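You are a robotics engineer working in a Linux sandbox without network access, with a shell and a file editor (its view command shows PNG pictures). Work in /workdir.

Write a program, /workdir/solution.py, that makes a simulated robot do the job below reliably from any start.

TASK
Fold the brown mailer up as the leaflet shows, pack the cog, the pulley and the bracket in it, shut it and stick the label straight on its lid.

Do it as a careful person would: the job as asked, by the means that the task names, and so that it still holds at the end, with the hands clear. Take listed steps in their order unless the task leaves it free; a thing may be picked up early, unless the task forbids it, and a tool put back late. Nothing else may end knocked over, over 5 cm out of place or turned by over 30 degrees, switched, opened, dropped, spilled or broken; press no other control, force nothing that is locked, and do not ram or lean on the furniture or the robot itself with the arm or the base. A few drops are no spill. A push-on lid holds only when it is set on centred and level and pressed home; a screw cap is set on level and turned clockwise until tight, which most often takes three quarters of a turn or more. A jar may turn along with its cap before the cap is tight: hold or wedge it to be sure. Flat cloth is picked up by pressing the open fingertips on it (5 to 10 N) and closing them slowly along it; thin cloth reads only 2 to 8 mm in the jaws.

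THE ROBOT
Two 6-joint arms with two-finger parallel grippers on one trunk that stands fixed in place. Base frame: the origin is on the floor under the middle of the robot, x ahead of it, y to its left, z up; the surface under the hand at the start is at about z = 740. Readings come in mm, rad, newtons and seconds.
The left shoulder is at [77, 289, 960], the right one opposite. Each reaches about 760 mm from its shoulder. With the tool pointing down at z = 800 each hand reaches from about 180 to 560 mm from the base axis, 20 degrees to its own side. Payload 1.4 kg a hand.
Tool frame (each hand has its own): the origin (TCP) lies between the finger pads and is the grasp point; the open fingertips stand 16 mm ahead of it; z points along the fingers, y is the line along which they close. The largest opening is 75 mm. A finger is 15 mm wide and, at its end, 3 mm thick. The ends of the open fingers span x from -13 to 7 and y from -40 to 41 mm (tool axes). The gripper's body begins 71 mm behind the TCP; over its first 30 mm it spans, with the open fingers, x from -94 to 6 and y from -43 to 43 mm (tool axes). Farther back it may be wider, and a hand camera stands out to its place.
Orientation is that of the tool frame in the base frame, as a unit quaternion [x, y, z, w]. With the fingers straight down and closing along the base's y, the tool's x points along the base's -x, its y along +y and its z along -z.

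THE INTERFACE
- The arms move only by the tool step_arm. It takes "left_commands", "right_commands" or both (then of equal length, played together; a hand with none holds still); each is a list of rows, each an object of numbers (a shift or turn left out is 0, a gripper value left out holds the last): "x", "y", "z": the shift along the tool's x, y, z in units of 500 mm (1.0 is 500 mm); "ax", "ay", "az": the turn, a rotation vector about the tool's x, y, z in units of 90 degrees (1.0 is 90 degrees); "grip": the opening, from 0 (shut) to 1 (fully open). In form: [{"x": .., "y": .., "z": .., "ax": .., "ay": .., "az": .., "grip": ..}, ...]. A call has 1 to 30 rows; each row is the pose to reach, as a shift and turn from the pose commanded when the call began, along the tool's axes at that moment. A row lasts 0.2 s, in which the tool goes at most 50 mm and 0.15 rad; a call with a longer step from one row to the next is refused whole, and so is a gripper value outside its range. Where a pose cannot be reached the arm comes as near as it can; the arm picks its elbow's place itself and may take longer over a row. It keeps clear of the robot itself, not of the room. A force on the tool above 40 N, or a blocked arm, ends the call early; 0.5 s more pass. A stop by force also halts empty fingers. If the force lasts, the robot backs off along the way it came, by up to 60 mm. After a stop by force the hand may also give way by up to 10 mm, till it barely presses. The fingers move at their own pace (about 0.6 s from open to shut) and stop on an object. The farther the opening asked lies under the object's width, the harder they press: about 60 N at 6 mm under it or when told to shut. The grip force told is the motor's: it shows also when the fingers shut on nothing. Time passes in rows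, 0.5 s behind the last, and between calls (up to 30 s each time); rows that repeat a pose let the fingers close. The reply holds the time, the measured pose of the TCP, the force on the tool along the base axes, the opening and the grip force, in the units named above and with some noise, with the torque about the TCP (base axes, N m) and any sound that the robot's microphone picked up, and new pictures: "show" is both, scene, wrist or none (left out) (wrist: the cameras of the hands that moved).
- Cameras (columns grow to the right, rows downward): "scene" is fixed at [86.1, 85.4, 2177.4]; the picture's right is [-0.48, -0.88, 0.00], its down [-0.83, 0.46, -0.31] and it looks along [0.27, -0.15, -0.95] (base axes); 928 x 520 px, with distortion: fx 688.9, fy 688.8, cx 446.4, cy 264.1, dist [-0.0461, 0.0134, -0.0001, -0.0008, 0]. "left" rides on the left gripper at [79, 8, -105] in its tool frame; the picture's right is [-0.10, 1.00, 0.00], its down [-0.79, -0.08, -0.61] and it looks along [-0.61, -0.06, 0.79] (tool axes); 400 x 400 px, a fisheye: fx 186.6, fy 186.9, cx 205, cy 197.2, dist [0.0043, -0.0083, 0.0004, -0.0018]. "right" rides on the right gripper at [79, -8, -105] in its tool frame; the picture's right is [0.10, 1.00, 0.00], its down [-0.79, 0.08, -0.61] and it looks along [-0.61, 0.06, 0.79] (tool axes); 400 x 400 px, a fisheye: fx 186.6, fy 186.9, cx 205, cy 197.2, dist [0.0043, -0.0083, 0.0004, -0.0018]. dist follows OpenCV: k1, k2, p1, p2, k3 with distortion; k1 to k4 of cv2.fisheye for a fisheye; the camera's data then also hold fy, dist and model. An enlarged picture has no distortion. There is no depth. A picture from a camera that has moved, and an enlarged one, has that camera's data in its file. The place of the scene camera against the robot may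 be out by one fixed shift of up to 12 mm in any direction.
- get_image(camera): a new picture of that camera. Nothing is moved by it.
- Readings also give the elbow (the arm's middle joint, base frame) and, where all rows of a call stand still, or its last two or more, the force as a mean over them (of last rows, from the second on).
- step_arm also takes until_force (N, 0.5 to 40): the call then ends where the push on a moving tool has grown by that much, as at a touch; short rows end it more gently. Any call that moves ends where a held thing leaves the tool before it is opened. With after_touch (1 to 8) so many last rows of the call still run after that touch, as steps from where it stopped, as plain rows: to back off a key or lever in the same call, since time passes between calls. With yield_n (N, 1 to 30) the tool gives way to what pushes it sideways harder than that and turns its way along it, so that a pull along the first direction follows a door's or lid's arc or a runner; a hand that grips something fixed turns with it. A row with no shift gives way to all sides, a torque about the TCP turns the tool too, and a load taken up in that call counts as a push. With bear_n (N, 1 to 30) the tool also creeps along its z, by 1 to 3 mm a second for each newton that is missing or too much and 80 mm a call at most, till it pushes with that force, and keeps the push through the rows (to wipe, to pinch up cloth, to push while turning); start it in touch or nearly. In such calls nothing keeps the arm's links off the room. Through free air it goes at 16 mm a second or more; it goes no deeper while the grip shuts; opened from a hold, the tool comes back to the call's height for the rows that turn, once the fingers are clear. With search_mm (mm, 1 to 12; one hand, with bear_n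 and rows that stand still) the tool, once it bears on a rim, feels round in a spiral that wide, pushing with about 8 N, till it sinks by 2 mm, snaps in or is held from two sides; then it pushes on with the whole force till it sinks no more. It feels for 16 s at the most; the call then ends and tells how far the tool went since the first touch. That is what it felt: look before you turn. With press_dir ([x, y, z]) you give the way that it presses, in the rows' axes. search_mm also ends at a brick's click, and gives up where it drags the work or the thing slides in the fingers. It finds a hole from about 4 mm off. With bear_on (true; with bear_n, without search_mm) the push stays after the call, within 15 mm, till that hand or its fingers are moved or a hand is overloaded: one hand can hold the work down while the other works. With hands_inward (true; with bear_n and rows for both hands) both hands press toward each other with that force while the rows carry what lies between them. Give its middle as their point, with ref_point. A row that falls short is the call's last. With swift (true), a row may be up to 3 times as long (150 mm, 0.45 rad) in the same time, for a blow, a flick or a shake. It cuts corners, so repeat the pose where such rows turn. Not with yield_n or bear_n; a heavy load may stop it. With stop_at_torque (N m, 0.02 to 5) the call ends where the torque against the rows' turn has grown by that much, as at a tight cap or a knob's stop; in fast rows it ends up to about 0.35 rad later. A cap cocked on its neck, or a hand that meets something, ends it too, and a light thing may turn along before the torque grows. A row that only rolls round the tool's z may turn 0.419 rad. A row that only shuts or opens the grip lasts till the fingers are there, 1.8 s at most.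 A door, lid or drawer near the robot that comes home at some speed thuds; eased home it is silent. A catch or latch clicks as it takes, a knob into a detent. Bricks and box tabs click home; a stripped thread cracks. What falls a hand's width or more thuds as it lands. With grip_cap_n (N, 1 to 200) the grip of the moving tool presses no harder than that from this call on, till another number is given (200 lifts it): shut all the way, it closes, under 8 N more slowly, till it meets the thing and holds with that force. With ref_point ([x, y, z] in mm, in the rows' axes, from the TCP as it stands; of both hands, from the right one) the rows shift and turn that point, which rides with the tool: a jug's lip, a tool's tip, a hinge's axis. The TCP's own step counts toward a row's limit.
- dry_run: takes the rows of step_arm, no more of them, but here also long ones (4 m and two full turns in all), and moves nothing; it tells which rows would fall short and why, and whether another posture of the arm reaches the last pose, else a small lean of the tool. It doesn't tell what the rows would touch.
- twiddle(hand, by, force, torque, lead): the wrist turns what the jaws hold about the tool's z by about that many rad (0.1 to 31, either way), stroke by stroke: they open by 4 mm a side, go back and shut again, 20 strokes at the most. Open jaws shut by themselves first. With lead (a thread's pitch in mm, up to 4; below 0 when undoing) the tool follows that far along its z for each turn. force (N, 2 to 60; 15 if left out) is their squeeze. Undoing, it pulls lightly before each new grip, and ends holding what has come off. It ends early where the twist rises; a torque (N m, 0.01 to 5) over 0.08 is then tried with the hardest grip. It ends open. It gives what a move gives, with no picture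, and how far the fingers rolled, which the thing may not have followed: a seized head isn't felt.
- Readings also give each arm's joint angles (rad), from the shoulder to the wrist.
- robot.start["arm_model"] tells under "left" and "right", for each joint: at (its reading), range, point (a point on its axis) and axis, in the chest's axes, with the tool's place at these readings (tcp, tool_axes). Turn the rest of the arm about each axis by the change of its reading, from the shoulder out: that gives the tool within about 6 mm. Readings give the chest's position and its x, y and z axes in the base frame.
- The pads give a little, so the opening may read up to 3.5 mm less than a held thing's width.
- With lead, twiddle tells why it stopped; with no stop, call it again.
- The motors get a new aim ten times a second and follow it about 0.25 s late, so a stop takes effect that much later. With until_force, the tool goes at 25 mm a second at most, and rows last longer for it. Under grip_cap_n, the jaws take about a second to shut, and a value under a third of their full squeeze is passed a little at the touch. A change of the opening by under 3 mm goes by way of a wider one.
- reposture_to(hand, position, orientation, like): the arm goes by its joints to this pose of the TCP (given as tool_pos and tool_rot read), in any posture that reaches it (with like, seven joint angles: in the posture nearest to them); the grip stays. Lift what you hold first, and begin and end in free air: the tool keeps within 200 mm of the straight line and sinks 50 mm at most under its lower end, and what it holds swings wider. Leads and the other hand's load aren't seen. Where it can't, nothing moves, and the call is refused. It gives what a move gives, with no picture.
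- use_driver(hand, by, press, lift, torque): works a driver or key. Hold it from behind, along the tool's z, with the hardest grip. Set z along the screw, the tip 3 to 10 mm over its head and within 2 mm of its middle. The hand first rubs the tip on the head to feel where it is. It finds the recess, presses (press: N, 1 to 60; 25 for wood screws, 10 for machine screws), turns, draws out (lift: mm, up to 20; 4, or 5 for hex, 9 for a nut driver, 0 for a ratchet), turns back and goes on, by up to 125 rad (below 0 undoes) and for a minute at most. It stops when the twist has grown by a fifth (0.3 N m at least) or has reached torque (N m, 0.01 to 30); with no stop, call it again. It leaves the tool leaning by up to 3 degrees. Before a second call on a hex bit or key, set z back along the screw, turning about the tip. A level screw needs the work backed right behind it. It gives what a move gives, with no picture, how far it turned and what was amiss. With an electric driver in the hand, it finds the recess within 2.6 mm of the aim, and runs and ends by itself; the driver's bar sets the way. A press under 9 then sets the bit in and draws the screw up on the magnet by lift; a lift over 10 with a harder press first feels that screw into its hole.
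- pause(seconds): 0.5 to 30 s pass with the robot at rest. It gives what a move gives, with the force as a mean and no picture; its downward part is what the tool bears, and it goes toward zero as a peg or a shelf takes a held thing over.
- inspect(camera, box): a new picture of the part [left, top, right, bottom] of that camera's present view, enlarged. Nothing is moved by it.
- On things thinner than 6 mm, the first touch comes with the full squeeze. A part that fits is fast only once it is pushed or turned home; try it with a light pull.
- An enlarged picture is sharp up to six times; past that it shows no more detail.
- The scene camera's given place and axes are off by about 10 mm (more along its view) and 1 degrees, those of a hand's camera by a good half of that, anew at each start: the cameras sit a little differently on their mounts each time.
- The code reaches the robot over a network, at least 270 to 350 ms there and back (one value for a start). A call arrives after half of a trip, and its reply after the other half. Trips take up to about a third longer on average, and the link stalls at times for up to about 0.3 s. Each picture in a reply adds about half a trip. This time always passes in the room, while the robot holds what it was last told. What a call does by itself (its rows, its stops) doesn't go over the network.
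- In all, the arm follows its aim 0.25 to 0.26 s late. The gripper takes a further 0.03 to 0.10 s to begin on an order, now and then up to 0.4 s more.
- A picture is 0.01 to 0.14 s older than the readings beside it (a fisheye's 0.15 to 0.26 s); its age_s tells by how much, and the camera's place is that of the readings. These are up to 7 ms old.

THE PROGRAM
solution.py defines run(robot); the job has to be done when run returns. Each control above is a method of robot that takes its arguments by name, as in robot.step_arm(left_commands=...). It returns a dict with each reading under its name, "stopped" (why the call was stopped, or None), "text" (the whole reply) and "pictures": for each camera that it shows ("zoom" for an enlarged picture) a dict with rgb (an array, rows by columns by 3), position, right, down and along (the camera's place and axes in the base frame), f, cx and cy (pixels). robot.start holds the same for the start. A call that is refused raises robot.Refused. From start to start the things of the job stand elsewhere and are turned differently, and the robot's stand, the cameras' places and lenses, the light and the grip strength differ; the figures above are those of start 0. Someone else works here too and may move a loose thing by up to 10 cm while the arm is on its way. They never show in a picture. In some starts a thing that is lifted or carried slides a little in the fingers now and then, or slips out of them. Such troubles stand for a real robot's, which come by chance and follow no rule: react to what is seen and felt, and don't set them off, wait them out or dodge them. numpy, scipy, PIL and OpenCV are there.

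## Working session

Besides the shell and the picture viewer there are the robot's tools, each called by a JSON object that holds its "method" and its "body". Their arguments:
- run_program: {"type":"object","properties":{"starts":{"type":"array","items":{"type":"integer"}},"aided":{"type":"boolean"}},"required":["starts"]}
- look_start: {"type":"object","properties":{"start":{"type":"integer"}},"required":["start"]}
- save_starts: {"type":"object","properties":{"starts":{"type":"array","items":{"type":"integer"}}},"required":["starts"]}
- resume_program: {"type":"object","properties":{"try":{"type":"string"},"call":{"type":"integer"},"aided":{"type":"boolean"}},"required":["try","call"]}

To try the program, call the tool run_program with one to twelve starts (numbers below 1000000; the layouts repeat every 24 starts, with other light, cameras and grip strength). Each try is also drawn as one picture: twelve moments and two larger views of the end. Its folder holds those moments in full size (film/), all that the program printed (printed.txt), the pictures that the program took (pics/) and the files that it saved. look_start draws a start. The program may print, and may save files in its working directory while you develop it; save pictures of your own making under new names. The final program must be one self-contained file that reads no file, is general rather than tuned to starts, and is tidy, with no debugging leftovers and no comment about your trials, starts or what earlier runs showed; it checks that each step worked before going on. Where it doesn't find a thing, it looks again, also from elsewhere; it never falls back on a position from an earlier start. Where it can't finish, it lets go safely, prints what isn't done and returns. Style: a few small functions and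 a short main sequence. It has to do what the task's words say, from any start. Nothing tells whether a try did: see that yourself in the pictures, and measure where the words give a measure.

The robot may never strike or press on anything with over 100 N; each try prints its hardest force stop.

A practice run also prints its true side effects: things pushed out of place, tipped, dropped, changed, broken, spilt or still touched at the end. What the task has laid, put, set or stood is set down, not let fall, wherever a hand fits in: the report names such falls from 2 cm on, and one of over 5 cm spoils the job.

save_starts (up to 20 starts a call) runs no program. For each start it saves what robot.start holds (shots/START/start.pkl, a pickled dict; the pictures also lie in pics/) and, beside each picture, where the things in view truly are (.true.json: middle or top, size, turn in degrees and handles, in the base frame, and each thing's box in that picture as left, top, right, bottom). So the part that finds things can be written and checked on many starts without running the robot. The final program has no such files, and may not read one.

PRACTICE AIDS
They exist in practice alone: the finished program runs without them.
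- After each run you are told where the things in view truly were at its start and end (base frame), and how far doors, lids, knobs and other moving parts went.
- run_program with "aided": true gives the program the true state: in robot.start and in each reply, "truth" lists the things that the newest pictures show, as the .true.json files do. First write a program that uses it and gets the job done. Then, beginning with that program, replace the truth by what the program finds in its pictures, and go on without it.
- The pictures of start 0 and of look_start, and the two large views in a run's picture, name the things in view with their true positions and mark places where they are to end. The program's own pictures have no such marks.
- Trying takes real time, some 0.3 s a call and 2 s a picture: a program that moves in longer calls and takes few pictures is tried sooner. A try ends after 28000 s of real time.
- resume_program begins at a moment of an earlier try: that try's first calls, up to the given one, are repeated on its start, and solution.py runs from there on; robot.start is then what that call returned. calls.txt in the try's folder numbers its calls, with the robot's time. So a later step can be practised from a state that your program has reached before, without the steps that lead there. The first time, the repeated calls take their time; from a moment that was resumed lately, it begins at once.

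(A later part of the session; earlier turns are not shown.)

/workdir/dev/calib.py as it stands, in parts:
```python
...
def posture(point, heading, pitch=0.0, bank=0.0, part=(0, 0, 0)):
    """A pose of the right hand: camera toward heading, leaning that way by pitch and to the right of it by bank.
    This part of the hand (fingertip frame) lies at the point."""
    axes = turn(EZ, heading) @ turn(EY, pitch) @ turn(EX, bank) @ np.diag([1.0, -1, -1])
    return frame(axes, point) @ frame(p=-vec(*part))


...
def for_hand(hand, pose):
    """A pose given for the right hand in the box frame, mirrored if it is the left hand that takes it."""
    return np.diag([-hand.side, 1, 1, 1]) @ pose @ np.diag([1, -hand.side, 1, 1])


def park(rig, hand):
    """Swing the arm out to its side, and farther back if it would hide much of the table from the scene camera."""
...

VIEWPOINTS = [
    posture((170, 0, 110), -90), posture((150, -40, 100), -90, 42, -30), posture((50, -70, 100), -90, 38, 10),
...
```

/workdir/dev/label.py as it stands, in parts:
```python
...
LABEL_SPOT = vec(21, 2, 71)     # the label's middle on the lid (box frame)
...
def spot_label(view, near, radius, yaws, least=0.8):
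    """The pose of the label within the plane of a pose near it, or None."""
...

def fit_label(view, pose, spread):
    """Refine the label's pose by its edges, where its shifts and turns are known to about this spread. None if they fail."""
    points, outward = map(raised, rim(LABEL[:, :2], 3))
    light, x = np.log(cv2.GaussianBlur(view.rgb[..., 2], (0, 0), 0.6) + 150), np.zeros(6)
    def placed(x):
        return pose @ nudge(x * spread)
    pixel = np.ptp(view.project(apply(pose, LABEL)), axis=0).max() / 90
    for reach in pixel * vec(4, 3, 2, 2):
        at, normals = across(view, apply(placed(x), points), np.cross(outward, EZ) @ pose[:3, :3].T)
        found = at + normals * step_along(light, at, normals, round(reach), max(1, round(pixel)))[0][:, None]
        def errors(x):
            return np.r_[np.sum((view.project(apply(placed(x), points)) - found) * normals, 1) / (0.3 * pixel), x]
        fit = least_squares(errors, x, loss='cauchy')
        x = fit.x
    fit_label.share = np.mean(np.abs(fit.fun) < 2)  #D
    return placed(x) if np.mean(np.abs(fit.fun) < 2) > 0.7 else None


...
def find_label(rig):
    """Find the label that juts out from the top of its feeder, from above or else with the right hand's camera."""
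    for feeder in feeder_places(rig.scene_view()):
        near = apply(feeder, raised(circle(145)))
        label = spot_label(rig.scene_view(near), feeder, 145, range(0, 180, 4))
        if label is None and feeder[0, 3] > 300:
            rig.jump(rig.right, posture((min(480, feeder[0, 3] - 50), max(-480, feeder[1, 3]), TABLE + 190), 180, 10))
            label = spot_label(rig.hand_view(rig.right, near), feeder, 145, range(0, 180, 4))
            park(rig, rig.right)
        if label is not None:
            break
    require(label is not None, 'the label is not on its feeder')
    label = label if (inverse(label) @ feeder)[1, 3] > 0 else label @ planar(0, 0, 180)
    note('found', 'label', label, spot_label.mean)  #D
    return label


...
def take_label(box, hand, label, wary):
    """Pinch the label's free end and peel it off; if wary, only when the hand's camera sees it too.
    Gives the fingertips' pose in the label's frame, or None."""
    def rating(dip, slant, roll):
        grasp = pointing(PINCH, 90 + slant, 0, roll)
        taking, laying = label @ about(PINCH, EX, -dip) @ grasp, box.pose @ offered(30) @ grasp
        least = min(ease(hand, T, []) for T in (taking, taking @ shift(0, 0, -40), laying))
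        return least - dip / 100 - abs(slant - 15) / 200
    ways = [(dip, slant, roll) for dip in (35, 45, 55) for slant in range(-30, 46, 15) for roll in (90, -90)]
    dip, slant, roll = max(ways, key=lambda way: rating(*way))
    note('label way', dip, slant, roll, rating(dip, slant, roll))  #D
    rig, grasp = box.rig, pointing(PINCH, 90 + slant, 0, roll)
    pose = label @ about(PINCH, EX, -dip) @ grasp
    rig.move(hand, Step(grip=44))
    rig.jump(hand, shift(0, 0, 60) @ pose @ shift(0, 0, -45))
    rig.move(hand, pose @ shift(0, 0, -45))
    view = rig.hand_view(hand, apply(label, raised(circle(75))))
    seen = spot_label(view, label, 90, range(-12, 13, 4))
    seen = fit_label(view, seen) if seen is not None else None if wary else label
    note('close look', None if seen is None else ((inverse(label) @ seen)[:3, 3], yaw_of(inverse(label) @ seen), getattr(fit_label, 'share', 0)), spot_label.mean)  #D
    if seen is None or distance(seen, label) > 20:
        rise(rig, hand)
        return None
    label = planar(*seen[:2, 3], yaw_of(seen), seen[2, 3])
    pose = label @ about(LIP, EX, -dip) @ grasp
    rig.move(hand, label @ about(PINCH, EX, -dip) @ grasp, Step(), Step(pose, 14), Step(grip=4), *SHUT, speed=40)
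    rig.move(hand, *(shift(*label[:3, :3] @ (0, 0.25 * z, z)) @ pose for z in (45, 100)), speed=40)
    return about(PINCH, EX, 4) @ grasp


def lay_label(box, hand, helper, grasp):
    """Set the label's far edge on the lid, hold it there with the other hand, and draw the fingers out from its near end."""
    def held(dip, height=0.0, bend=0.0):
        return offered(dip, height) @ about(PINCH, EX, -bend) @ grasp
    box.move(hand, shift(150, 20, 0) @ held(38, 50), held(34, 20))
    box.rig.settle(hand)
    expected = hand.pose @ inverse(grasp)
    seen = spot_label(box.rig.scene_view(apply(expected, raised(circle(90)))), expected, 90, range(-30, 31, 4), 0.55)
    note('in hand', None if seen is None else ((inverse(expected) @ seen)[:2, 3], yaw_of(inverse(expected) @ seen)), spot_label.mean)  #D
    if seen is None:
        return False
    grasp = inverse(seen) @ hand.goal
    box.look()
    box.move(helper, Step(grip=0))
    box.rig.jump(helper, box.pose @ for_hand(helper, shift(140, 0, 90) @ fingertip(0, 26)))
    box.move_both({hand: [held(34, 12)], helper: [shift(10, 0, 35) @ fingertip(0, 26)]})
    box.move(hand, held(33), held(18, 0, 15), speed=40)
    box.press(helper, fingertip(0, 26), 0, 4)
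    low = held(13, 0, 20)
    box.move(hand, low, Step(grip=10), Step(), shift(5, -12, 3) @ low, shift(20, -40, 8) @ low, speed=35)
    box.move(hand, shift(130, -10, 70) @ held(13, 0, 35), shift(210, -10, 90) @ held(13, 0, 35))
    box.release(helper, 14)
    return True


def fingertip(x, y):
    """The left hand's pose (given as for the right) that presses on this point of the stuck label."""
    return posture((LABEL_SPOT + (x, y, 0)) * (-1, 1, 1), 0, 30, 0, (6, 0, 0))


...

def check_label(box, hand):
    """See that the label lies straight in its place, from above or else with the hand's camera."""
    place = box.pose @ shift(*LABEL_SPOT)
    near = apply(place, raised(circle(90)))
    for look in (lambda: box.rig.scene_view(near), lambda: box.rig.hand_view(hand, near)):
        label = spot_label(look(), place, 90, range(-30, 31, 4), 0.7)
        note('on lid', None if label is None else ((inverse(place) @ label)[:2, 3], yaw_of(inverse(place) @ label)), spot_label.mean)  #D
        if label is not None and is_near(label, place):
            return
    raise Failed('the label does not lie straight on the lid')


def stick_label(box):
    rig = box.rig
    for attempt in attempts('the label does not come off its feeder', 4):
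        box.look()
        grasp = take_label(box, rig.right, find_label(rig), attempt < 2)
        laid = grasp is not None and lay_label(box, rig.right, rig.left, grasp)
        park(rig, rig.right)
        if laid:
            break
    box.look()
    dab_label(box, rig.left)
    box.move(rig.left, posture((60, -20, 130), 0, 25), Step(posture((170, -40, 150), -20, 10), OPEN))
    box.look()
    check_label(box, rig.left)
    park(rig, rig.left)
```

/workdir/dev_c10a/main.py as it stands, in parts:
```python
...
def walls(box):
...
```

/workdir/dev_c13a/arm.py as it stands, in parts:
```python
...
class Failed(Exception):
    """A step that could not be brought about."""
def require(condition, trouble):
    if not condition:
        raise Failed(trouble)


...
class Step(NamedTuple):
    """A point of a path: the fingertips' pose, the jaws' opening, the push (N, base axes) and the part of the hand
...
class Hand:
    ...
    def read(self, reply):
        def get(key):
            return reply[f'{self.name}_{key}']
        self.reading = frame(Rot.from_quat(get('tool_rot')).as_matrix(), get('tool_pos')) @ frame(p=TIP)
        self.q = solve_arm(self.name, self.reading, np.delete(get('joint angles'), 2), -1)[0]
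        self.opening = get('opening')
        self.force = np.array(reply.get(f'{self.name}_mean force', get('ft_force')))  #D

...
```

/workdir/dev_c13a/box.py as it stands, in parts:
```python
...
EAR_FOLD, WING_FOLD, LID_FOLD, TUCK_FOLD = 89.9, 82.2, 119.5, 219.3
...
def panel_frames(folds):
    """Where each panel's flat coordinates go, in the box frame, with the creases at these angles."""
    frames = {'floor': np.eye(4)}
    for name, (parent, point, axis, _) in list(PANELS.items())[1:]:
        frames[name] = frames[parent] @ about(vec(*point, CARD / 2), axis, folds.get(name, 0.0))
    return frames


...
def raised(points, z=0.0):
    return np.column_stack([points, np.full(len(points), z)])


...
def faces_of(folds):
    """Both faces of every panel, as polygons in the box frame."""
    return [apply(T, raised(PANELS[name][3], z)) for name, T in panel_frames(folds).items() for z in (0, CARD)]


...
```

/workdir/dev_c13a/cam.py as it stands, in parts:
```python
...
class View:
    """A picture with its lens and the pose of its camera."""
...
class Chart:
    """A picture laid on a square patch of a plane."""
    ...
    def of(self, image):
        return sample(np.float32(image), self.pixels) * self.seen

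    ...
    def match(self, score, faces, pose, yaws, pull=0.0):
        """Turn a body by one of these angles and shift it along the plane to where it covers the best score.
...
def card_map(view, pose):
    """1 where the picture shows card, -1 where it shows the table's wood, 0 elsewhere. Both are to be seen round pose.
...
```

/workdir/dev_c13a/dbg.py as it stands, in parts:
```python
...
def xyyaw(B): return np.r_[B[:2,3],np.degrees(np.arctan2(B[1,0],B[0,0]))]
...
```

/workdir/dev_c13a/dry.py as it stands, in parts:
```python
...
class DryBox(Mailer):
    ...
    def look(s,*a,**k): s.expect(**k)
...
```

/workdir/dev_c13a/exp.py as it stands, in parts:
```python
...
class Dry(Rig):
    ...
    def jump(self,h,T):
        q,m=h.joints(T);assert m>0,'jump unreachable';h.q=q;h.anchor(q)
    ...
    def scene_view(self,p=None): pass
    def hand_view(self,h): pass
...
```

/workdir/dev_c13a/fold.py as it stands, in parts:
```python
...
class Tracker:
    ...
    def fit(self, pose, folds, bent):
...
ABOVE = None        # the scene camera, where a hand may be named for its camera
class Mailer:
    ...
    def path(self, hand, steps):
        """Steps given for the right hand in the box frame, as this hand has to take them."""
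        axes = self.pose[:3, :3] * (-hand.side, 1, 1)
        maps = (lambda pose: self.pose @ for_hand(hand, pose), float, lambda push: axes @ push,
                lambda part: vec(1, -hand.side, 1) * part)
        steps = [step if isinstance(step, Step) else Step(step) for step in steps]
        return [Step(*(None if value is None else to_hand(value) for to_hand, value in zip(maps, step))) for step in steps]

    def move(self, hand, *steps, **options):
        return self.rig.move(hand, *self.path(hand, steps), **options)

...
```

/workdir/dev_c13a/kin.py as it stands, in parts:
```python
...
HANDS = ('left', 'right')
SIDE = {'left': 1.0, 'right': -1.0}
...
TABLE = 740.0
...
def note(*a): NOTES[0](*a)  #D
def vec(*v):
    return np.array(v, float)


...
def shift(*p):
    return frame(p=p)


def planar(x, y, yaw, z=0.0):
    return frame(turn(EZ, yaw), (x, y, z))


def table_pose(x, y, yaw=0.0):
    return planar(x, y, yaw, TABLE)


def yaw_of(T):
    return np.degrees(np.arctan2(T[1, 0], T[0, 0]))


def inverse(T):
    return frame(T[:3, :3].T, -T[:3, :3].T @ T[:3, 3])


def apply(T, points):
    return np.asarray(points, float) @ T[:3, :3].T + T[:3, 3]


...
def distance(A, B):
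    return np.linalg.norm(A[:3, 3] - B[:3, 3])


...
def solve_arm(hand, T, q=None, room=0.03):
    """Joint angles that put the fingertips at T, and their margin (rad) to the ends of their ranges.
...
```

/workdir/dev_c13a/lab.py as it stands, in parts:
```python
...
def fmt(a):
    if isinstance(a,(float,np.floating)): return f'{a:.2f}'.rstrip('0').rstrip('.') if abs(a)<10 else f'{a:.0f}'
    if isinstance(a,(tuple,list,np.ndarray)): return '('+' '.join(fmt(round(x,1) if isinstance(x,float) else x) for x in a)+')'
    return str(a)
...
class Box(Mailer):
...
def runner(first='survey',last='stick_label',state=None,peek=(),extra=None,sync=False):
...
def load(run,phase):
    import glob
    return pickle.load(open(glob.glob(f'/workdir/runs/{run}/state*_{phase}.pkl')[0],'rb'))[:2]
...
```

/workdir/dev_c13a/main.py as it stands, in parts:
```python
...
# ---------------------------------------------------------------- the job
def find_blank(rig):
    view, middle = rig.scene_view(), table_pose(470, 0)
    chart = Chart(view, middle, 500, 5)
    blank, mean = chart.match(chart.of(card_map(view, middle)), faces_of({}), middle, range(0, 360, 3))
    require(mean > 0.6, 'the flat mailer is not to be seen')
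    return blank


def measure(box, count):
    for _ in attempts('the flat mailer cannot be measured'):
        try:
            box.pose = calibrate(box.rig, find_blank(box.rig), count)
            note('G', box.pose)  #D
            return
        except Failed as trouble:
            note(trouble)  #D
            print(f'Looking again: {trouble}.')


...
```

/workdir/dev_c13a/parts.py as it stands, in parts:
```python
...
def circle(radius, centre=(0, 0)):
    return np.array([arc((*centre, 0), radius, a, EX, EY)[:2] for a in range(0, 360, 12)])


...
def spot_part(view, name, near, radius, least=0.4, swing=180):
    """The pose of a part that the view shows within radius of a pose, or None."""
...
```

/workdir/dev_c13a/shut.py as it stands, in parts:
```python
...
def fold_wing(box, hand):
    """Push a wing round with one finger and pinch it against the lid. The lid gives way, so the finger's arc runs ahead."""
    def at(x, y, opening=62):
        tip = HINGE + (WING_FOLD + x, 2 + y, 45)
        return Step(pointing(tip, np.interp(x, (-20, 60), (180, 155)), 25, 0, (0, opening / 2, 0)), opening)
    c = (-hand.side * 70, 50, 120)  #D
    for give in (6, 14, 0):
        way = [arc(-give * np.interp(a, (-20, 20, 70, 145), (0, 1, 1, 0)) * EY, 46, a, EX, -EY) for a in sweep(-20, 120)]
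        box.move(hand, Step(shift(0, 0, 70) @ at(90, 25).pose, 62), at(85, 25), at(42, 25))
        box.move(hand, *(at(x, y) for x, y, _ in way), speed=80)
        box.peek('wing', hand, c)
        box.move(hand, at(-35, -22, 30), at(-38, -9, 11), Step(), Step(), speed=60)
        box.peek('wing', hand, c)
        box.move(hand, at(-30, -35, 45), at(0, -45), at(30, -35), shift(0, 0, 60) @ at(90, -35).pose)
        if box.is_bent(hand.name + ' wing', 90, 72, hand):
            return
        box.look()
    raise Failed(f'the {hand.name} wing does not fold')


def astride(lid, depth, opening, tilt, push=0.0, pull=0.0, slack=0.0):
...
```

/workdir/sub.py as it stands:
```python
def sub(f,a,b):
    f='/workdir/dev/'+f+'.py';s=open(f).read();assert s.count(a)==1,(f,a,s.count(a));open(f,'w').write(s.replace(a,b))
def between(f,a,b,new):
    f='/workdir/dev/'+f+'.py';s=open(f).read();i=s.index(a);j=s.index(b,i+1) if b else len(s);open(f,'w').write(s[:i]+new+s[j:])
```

View /workdir/v/m.png

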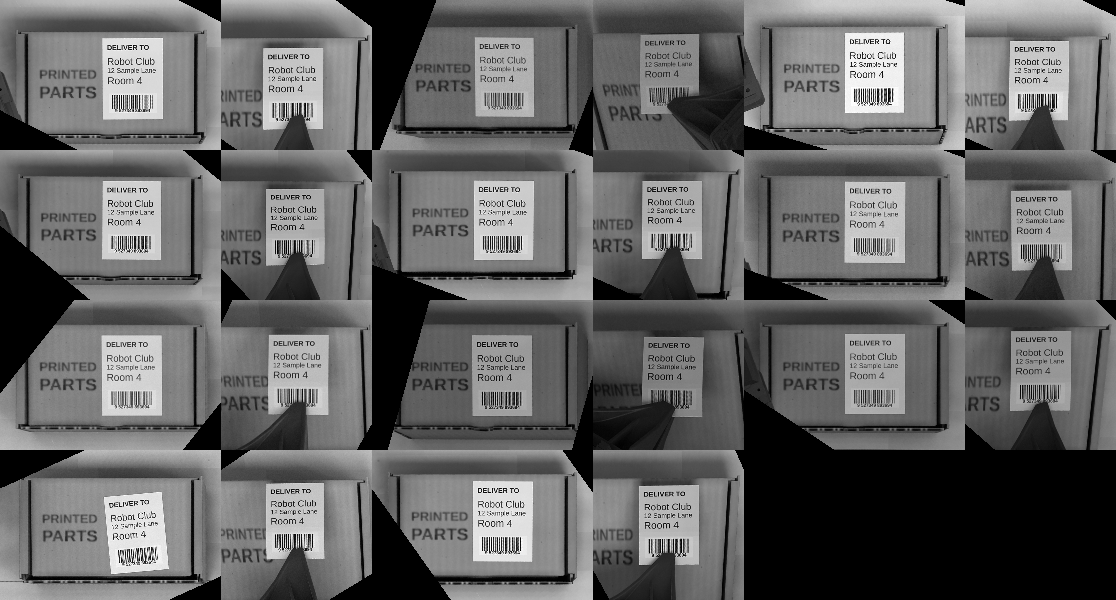

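```bash
cd /workdir; python - <<'E'
from sub import *
sub('label','''def fit_label(view, pose, spread):
    """Refine the label's pose by its edges, where its shifts and turns are known to about this spread. None if they fail."""''','''def fit_label(view, pose, droop=0.02):
    """Refine the label's pose, its height too, by its edges; it may droop by about so many rad.
    Also tells whether the edges were clear; if not, the pose stays as it was."""''')
sub('label',"x * spread)","x * vec(8, 8, 8, droop, .02, .05))")
sub('label',"    return placed(x) if np.mean(np.abs(fit.fun) < 2) > 0.7 else None\n","    return (placed(x), True) if np.mean(np.abs(fit.fun) < 2) > 0.7 else (pose, False)\n")
sub('label',"seen = fit_label(view, seen) if seen","seen = fit_label(view, seen)[0] if seen")
sub('label','''def lay_label(box, hand, helper, grasp):''','''def find_lid(box):
    """Look at the shut mailer and go by its lid, which shows more clearly than the foot of its walls."""
    box.look()
    middle = apply(panel_frames(box.folds)['lid'], (0, (LID_FOLD + TUCK_FOLD) / 2, 0))
    note('lid at', middle)  #D
    box.pose = box.pose @ shift(0, middle[1], 0)
    box.folds.update(front=87.0, back=91.0, lid=90.0)


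def sight_label(box, helper, expected, least):
    """The label's pose near where it is expected, seen from above or else by the helping hand's camera, or None."""
    rig, near, label = box.rig, apply(expected, raised(circle(90))), None
    for camera in (ABOVE, helper):
        if camera:
            rig.jump(helper, box.pose @ for_hand(helper, posture((70, 10, 190), -10, 5)))
        view = rig.hand_view(camera, near) if camera else rig.scene_view(near)
        rough = spot_label(view, expected, 90, range(-30, 31, 4), least)
        if rough is not None:
            fine, clear = fit_label(view, rough, 0.12)
            label = rough @ planar(0, 0, yaw_of(inverse(rough) @ fine))
            note('label', bool(camera), (inverse(expected) @ label)[:2, 3], yaw_of(inverse(expected) @ rough), yaw_of(inverse(expected) @ label), spot_label.mean, fit_label.share)  #D
            if clear and not getattr(box, 'BOTH', 0):  #D
                break  #D
            continue  #D
            if clear:
                break
    return label


def lay_label(box, hand, helper, grasp):''')
between('label',"    expected = hand.pose @ inverse(grasp)\n","    if seen is None:\n        return False","    seen = sight_label(box, helper, hand.pose @ inverse(grasp), 0.55)\n")
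sub('label',"""    box.look()
    box.move(helper, Step(grip=0))
    box.rig.jump(helper, box.pose @ for_hand(helper, shift(140, 0, 90) @ fingertip(0, 26)))
""","""    box.move(helper, Step(grip=0))
    box.rig.jump(helper, box.pose @ for_hand(helper, shift(140, 0, 90) @ fingertip(0, 26)))
""")
E
grep -n "def rise" -A12 dev/*.py | head -30; grep -n "def is_shut" -A25 dev/shut.py; grep -n "def shut_lid" -A40 dev/shut.py
```

```text
dev/parts.py:119:def rise(rig, hand):
dev/parts.py-120-    rig.move(hand, Step(push=FREE), shift(0, 0, max(0, TABLE + 130 - hand.goal[2, 3])) @ hand.goal)
dev/parts.py-121-    park(rig, hand)
dev/parts.py-122-
dev/parts.py-123-
dev/parts.py-124-def is_ready(hand, name, places, table):
dev/parts.py-125-    """Whether the part lies out of the mailer's way, and so that it can be taken for packing."""
dev/parts.py-126-    others = [pose for other, pose in places.items() if other != name]
dev/parts.py-127-    return table.is_aside(places[name], 34) and best_grasp(hand, name, places[name], others, [PACKING_PITCH])[0] > 0.4
dev/parts.py-128-
dev/parts.py-129-
dev/parts.py-130-def put_aside(rig, hand, name, places, table):
dev/parts.py-131-    """Move a part to the nearest place where it is ready for packing."""
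136:def is_shut(box, hand):
137-    """Whether the lid hides the parts from above, and lies level as the hand's camera sees it."""
138-    view = box.rig.scene_view(apply(box.pose, raised(circle(120))))
139-    if any(shows_inside(box, view, name) for name in PARTS):
140-        box.look(lid=10, tuck=55, left_wing=88, right_wing=88)
141-        return False
142-    box.folds['tuck'] = 90.0
143-    box.look(hand, lid=90)
144-    return box.folds['back'] + box.folds['lid'] > 174
145-
146-
147-def shut_lid(box):
148-    left, right = box.rig.hands
149-    box.folds['lid'] = 0.0
150-    for _ in attempts('the lid does not stay shut'):
151-        repeat('the box does not stay put', steady, box, right)
152-        if box.folds['lid'] > 68 or tuck_in(box, left):
153-            press_lid(box, left)
154-        box.move(left, posture((200, 0, 220), -45, 20))
155-        box.release(right, 30)
156-        box.move(right, Step(posture((170, -60, 90), -30, 20), OPEN))
157-        if is_shut(box, right):
158-            break
159-        if box.folds['lid'] < 20 and min(box.folds['tuck'] + 30, box.folds['left wing'], box.folds['right wing']) < 70:
160-            fold_flaps(box)
161-    box.folds.update(back=91.0, lid=91.0, tuck=90.0)
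147:def shut_lid(box):
148-    left, right = box.rig.hands
149-    box.folds['lid'] = 0.0
150-    for _ in attempts('the lid does not stay shut'):
151-        repeat('the box does not stay put', steady, box, right)
152-        if box.folds['lid'] > 68 or tuck_in(box, left):
153-            press_lid(box, left)
154-        box.move(left, posture((200, 0, 220), -45, 20))
155-        box.release(right, 30)
156-        box.move(right, Step(posture((170, -60, 90), -30, 20), OPEN))
157-        if is_shut(box, right):
158-            break
159-        if box.folds['lid'] < 20 and min(box.folds['tuck'] + 30, box.folds['left wing'], box.folds['right wing']) < 70:
160-            fold_flaps(box)
161-    box.folds.update(back=91.0, lid=91.0, tuck=90.0)
162-    for hand in box.rig.hands:
163-        rise(box.rig, hand)
```

```bash
cd /workdir; python - <<'E'
from sub import *
sub('label',"    seen = sight_label(box, helper, hand.pose","    find_lid(box)\n    seen = sight_label(box, helper, hand.pose")
between('label',"def check_label(box, hand):","def stick_label",'''def check_label(box, hand):
    place = box.pose @ shift(*LABEL_SPOT)
    label = sight_label(box, hand, place, 0.7)
    require(label is not None and distance(label, place) < 12, 'the label is not in its place on the lid')
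    require(abs(yaw_of(inverse(place) @ label)) < 4, 'the label does not lie straight on the lid')


''')
sub('label',"""        box.look()
        grasp = take_label""","""        find_lid(box)
        grasp = take_label""")
sub('label',"""    box.look()
    dab_label""","""    find_lid(box)
    dab_label""")
sub('label',"""    box.look()
    check_label""","""    find_lid(box)
    check_label""")
E
cat build.py | head -40; cat dev/parts.py
```

```text
import re,sys
HEAD='''"""Fold the mailer, pack the cog, the bracket and the pulley, shut the lid and stick the label on."""
import re
from typing import NamedTuple

import cv2
import numpy as np
from scipy.optimize import least_squares
from scipy.spatial.transform import Rotation as Rot
'''
out=[]
for f in 'kin box cam arm calib fold parts table steps shut label main'.split():
    L=[l for l in open(f'/workdir/dev/{f}.py').read().split('\n') if not (l.endswith('#D') or re.match(r'(from|import) ',l) or re.match(r'\s*box\.(peek|expect)\(',l))]
    out.append('\n'.join(L).strip('\n'))
s=HEAD+'\n'+'\n\n\n'.join(out)+'\n'
open(sys.argv[1] if len(sys.argv)>1 else '/workdir/v/final.py','w').write(s);print(len(s.split('\n')),'lines')
from fold import *

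# ---------------------------------------------------------------- the parts
def circle(radius, centre=(0, 0)):
    return np.array([arc((*centre, 0), radius, a, EX, EY)[:2] for a in range(0, 360, 12)])


def prism(outline, height):
    return [raised(outline, z) for z in range(0, height + 1, 2)]


class Part(NamedTuple):
    """Its shape in slices, its colour (the logarithms of red to green and of green to blue) and its place in the box."""
    slices: list
    colour: tuple
    place: tuple


PARTS = {
    'pulley': Part(prism(circle(18.5), 16), (0.4, 2.2), (0, 24)),
    'cog': Part(prism(circle(20.5), 16), (0.7, -1.1), (-43, 2)),
    'bracket': Part(prism(vec((-22, -16), (22, -16), (22, -10), (-16, -10), (-16, 16), (-22, 16)), 16)
                    + prism(vec((-16, -10), (10, -10), (-16, 11)), 4), (-1.2, 0.17), (41, 2)),
}
PARTS_AREA = table_pose(490, 230)
PAD = (0.5, 0, -6)      # where the fingers hold a part (fingertip frame)
PACKING_PITCH = 40
HULL = np.array([(x, y * w, z) for z, back, w in ((0, -6, 38), (-20, -22, 43), (-50, -48, 55), (-75, -94, 62))
                 for x in (6, back) for y in (-1, 1)] + [(97, y, z) for y in (-20, 20) for z in (-116, -140)], float)


def spot_part(view, name, near, radius, least=0.4, swing=180):
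    """The pose of a part that the view shows within radius of a pose, or None."""
    part, chart = PARTS[name], Chart(view, near @ shift(0, 0, 8), radius, max(1.0, radius / 200))
    chroma = view.chroma()
    along = chroma @ unit(part.colour)
    coloured = (along > 0.52 * np.linalg.norm(part.colour)) & (along > 0.96 * np.linalg.norm(chroma, axis=-1))
    score = chart.of(np.where(coloured, 1.0, -0.3 * (view.rgb.max(-1) > 70)))
    pose, mean = chart.match(score, part.slices, near, range(-swing, swing + 1, 4) if name == 'bracket' else [0])
    spot_part.mean = mean  #D
    return pose if mean > least else None


def find_part(rig, name, overview):
    """Look closely at where a part shows from above or, if it does not, search for it with the hands' cameras."""
    pose = spot_part(overview, name, PARTS_AREA, 380, 0.08)
    if pose is not None:
        pose = spot_part(rig.scene_view(apply(pose, raised(circle(70)))), name, pose, 60)
    for hand, x, y in ((rig.left, 330, 420), (rig.left, 480, 300), (rig.left, 330, 220), (rig.right, 400, -300)):
        if pose is None:
            rig.jump(hand, posture((x, y, TABLE + 260), 180, 10))
            pose = spot_part(rig.hand_view(hand), name, table_pose(x + 100, y), 260)
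            park(rig, hand)
    require(pose is not None, f'the {name} is nowhere to be seen')
    note('found', name, pose, spot_part.mean)  #D
    return pose


def find_parts(rig, names):
    overview = rig.scene_view(apply(PARTS_AREA, raised(circle(390))))
    return {name: find_part(rig, name, overview) for name in names}


def grasps(name, pitches):
    """Ways to take a part: the fingertips' pose in its frame, and its width there."""
    if name == 'bracket':
        ways = [((0, -13, 10), heading, 44) for heading in (-90, 90)]
        ways += [(point, along + back + askew, 6) for point, along in (((9, -13, 13), 0), ((-19, 4, 13), 90))
                 for back in (0, 180) for askew in (-40, -20, 0, 20, 40) if len(pitches) > 1]
    else:
        ways = [((0, 0, 10), heading, np.ptp(PARTS[name].slices[0]) + 2) for heading in range(0, 360, 15)]
    return [(posture(point, heading, pitch, 0, PAD), width) for point, heading, width in ways for pitch in pitches
            if pitch < 39 + point[2]]


def ease(hand, pose, others):
    """How freely the hand takes this pose at the table between other parts: 1 with ease, under 0 not at all."""
    hull = apply(pose, HULL)
    gaps = [np.maximum(hull[:, 0] - 162, hull[:, 2] - 860).min()]
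    gaps += [np.maximum(np.linalg.norm(hull[:, :2] - T[:2, 3], axis=1) - 26, hull[:, 2] - TABLE - 18).min() for T in others]
    return min(1.0, min(gaps) / 20, solve_arm(hand.name, pose)[1] / 0.25) if min(gaps) > -25 else -9.0


def best_grasp(hand, name, pose, others, pitches):
    """The easiest way to take the part: its ease, the fingertips' pose in the part's frame, and the width there."""
    homeward = unit(vec(60, 300 * hand.side, TABLE) - pose[:3, 3])
    def rated(grasp, width):
        T = pose @ grasp
        askew = (0.5 * abs(grasp[0, 1] * grasp[1, 1]) + 0.2 * (grasp[1, 3] > 0)) * (name == 'bracket')
        awkward = 0.1 * (1 - np.cross(EZ, T[:3, 1]) @ homeward + abs(T[2, 2] + 0.8))
        return ease(hand, T, others) - awkward - askew, grasp, width
    ways = [way for way in grasps(name, pitches) if (pose @ way[0])[:3, 0] @ homeward > -0.4]
    return max((rated(*way) for way in ways), key=lambda way: way[0])


def pick(rig, hand, name, places, pitches):
    """Take a part, with a last look from close by. Gives the fingertips' pose in its frame, or None if it is not held."""
    others = [pose for other, pose in places.items() if other != name]
    _, grasp, width = best_grasp(hand, name, places[name], others, pitches)
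    opening, hover = min(OPEN, width + 28), shift(0, 0, 65) @ places[name] @ grasp @ shift(0, 0, -60)
    rig.move(hand, Step(grip=opening))
    rig.jump(hand, hover)
    for depth in (0, 5, 10):
        seen = spot_part(rig.hand_view(hand, apply(places[name], raised(circle(60), 8))), name, places[name], 70, swing=12)
        note('close look', name, None if seen is None else ((inverse(places[name]) @ seen)[:2, 3], yaw_of(inverse(places[name]) @ seen)), spot_part.mean)  #D
        if seen is None or distance(seen, places[name]) > 20:
            break
        pose = shift(0, 0, -depth / 2) @ seen @ grasp @ shift(0, 0, depth / 2)
        rig.move(hand, shift(0, 0, 25) @ pose, shift(0, 0, 8) @ pose, pose, Step(), *SHUT, Step(), speed=100)
        note('grasped', hand.opening, width)  #D
        held = max(1.5, width - 7) < hand.opening < max(20, width + 5)
        if held and rig.move(hand, shift(0, 0, 35 + depth) @ pose, speed=70, loose=False):
            return grasp
        rig.move(hand, Step(grip=opening), Step(), shift(0, 0, 35) @ pose, hover)
    rise(rig, hand)
    return None


def rise(rig, hand):
    rig.move(hand, Step(push=FREE), shift(0, 0, max(0, TABLE + 130 - hand.goal[2, 3])) @ hand.goal)
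    park(rig, hand)


def is_ready(hand, name, places, table):
    """Whether the part lies out of the mailer's way, and so that it can be taken for packing."""
    others = [pose for other, pose in places.items() if other != name]
    return table.is_aside(places[name], 34) and best_grasp(hand, name, places[name], others, [PACKING_PITCH])[0] > 0.4


def put_aside(rig, hand, name, places, table):
    """Move a part to the nearest place where it is ready for packing."""
    others = [pose for other, pose in places.items() if other != name]
    grasp = pick(rig, hand, name, places, (-10, 5, 20, 30, PACKING_PITCH, 47, 51))
    if grasp is None:
        return
    def laid(x, y):
        heading = np.degrees(np.arctan2(300 * hand.side - y, 60 - x))
        return table_pose(x, y, heading - yaw_of(grasp))
    def cost(pose):
        crowding = sum(max(0, 85 - distance(pose, other)) for other in others)
        fit = min(ease(hand, pose @ grasp, others), best_grasp(hand, name, pose, others, [PACKING_PITCH])[0])
        return distance(pose, places[name]) / 600 + crowding / 20 - 2 * fit
    spots = [laid(x, y) for x in range(380, 641, 40) for y in range(340, 561, 35) if table.is_aside(table_pose(x, y), 46)]
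    if name == 'bracket' and grasp[0, 3] > 7:
        spots = [spot @ planar(0, 0, yaw) for spot in spots for yaw in (-65, 65)]
    first, last = places[name], min(spots, key=cost, default=places[name])
    swing = yaw_of(last @ grasp) % 360 - yaw_of(first @ grasp) % 360
    way = [shift(*t * (last - first)[:3, 3] + 35 * EZ) @ first @ planar(0, 0, t * swing) @ grasp for t in (0.33, 0.67, 1)]
    note('aside', name, first[:2, 3], last[:2, 3], swing)  #D
    if rig.move(hand, *way, speed=120, loose=False):
        rig.move(hand, last @ grasp, Step(push=-1.5 * EZ), speed=25, loose=False)
    rig.move(hand, Step(grip=min(OPEN, hand.opening + 20), push=FREE), Step(), Step())
    rise(rig, hand)


def make_ready(rig, names, table, only=None):
    """Bring the parts (or only one of them) out of the mailer's way and within easy reach. Gives their poses."""
    for _ in range(4 * len(names)):
        places = find_parts(rig, names)
        waiting = [name for name in names if only in (None, name) and not is_ready(rig.left, name, places, table)]
        if not waiting:
            return places
        put_aside(rig, rig.left, max(waiting, key=lambda name: places[name][1, 3]), places, table)
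    raise Failed('the parts cannot be brought out of the way')


def lay_in(box, hand, x, y):
    """Carry the held part round the open lid and set it down on the floor of the box."""
    bank, opening = 0.35 * x, hand.opening + 8
    pose = posture((x, y, 15 + 0.2 * abs(bank)), -90, 37 + 0.37 * y, bank, PAD)
    way = [shift(*p) @ pose for p in ((235 - x, -40, 110), (0, -45, 110), (-0.25 * x, -15, 70), (-0.12 * x, -3, 28))]
    down = [shift(0, 0, z) @ pose for z in (10, 5, 0)] + [Step(push=-EZ), Step(push=-2 * EZ)]
    if box.rig.move(hand, shift(0, 0, 40) @ hand.goal, *box.path(hand, way[:1]), speed=120, loose=False):
        box.look()
        box.move(hand, *way, *down, speed=70, loose=False)
        back = [T for T in way[::-1] if T[2, 3] > hand.goal[2, 3] - TABLE - 10]
        box.move(hand, Step(grip=opening, push=FREE), Step(), Step(), *back, speed=80)
    rise(box.rig, hand)


def shows_inside(box, view, name):
    floor = box.pose @ shift(0, 0, CARD)
    pose = spot_part(view, name, floor, 100)
    note('packed?', name, (inverse(floor) @ pose)[:2, 3], spot_part.mean) if pose is not None else 0  #D
    return pose is not None and np.all(np.abs((inverse(floor) @ pose)[:2, 3]) < (80, 45))


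def is_packed(box, name):
    """Whether the part shows inside the box, from above or else to the left hand's camera."""
    rig, inside = box.rig, apply(box.pose, raised(circle(120)))
    if shows_inside(box, rig.scene_view(inside), name):
        return True
    aloft = posture((150, -50, 160), 0)
    rig.jump(rig.left, box.pose @ for_hand(rig.left, aloft))
    box.move(rig.left, Step(posture((-40, -32, 115), 0), OPEN))
    view = rig.hand_view(rig.left, inside)
    box.move(rig.left, aloft)
    park(rig, rig.left)
    return shows_inside(box, view, name)


def pack(box):
    rig, names = box.rig, list(PARTS)
    for _ in range(5 * len(PARTS)):
        box.look()
        places = make_ready(rig, names, box.table, names[0])
        if pick(rig, rig.left, names[0], places, [PACKING_PITCH]) is not None:
            lay_in(box, rig.left, *PARTS[names[0]].place)
            box.look()
            names = names[1:] if is_packed(box, names[0]) else names
        if not names:
            return
    raise Failed(f'the {names[0]} does not get into the box')
```

```bash
cd /workdir; python - <<'E'
from sub import *
sub('calib','''VIEWPOINTS = [''','''def glance(rig, hand, point, near=None):
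    """A picture from the hand's camera, taken with the fingertips at this point. The arm is parked again."""
    rig.jump(hand, posture(point, 180, 10))
    view = rig.hand_view(hand, near)
    park(rig, hand)
    return view


VIEWPOINTS = [''')
sub('parts',"""            rig.jump(hand, posture((x, y, TABLE + 260), 180, 10))
            pose = spot_part(rig.hand_view(hand), name, table_pose(x + 100, y), 260)
            park(rig, hand)
""","""            pose = spot_part(glance(rig, hand, (x, y, TABLE + 260)), name, table_pose(x + 100, y), 260)
""")
sub('label',"""            rig.jump(rig.right, posture((min(480, feeder[0, 3] - 50), max(-480, feeder[1, 3]), TABLE + 190), 180, 10))
            label = spot_label(rig.hand_view(rig.right, near), feeder, 145, range(0, 180, 4))
            park(rig, rig.right)
""","""            above = (min(480, feeder[0, 3] - 50), max(-480, feeder[1, 3]), TABLE + 190)
            label = spot_label(glance(rig, rig.right, above, near), feeder, 145, range(0, 180, 4))
""")
between('main',"def find_blank","def measure",'''def find_blank(rig):
    """The flat mailer's pose, seen from above or else with a hand's camera."""
    middle = table_pose(470, 0)
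    for hand in (ABOVE, *rig.hands):
        view = glance(rig, hand, (330, 90 * hand.side, TABLE + 250)) if hand else rig.scene_view()
        chart = Chart(view, middle, 500, 5)
        blank, mean = chart.match(chart.of(card_map(view, middle)), faces_of({}), middle, range(0, 360, 3))
        if mean > 0.6:
            return blank
    raise Failed('the flat mailer is not to be seen')


''')
s=open('build.py').read().replace('pack the cog, the bracket and the pulley','pack the cog, the pulley and the bracket');open('build.py','w').write(s)
E
cat > t75.py <<'E'
from t64 import *
middle=table_pose(470,0)
for n in range(2000,2010):
    S=pickle.load(open(f'shots/{n}/start.pkl','rb'));o=[]
    for c in ('scene','left','right'):
        view=View(S['pictures'][c]);chart=Chart(view,middle,500,5)
        b,m=chart.match(chart.of(card_map(view,middle)),faces_of({}),middle,range(0,360,3));o.append(fmt(xyyaw(b))+fmt(m))
    print(n,*o)
print([solve_arm(h,posture((330,90*SIDE[h],TABLE+250),180,10))[1] for h in HANDS])
class H: side=1
for x in (360,400,445):
  for y in (10,120): print(x,y,solve_arm('left',table_pose(x,y,-90)@for_hand(H,posture((70,10,190),-10,5)))[1])
E
python t75.py; cat > solution.py <<'E'
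import sys; sys.path.insert(0,'/workdir/dev')
from lab import *
Box.BOTH=1
run=runner()
E
```

```text
2000 (440 -95 -66)0.66 (475 -160 -63)0.67 (440 -125 -66)0.62
2001 (440 65 -63)0.89 (445 15 -66)0.83 (485 15 -66)0.79
2002 (435 65 -108)0.85 (450 30 -105)0.83 (470 70 -111)0.74
2003 (550 -40 72)0.65 (590 -60 75)0.83 (570 -35 69)0.84
2004 (490 -85 87)0.78 (500 -60 84)0.77 (515 -40 90)0.82
2005 (460 70 171)0.66 (455 75 171)0.7 (435 65 171)0.68
2006 (340 50 -108)0.61 (335 25 -105)0.8 (330 20 -108)0.83
2007 (440 75 75)0.76 (465 60 78)0.9 (460 100 72)0.78
2008 (470 50 -93)0.85 (455 45 -93)0.77 (465 85 -93)0.83
2009 (500 -15 135)0.72 (500 -30 135)0.93 (480 -10 138)0.82
[np.float64(0.20151267106976697), np.float64(0.2015126710697669)]
360 10 0.28657394250804974
360 120 0.3548414848945756
400 10 0.2011403847343976
400 120 0.3011140926751303
445 10 0.03410278915711269
445 120 0.2059184043190638
```

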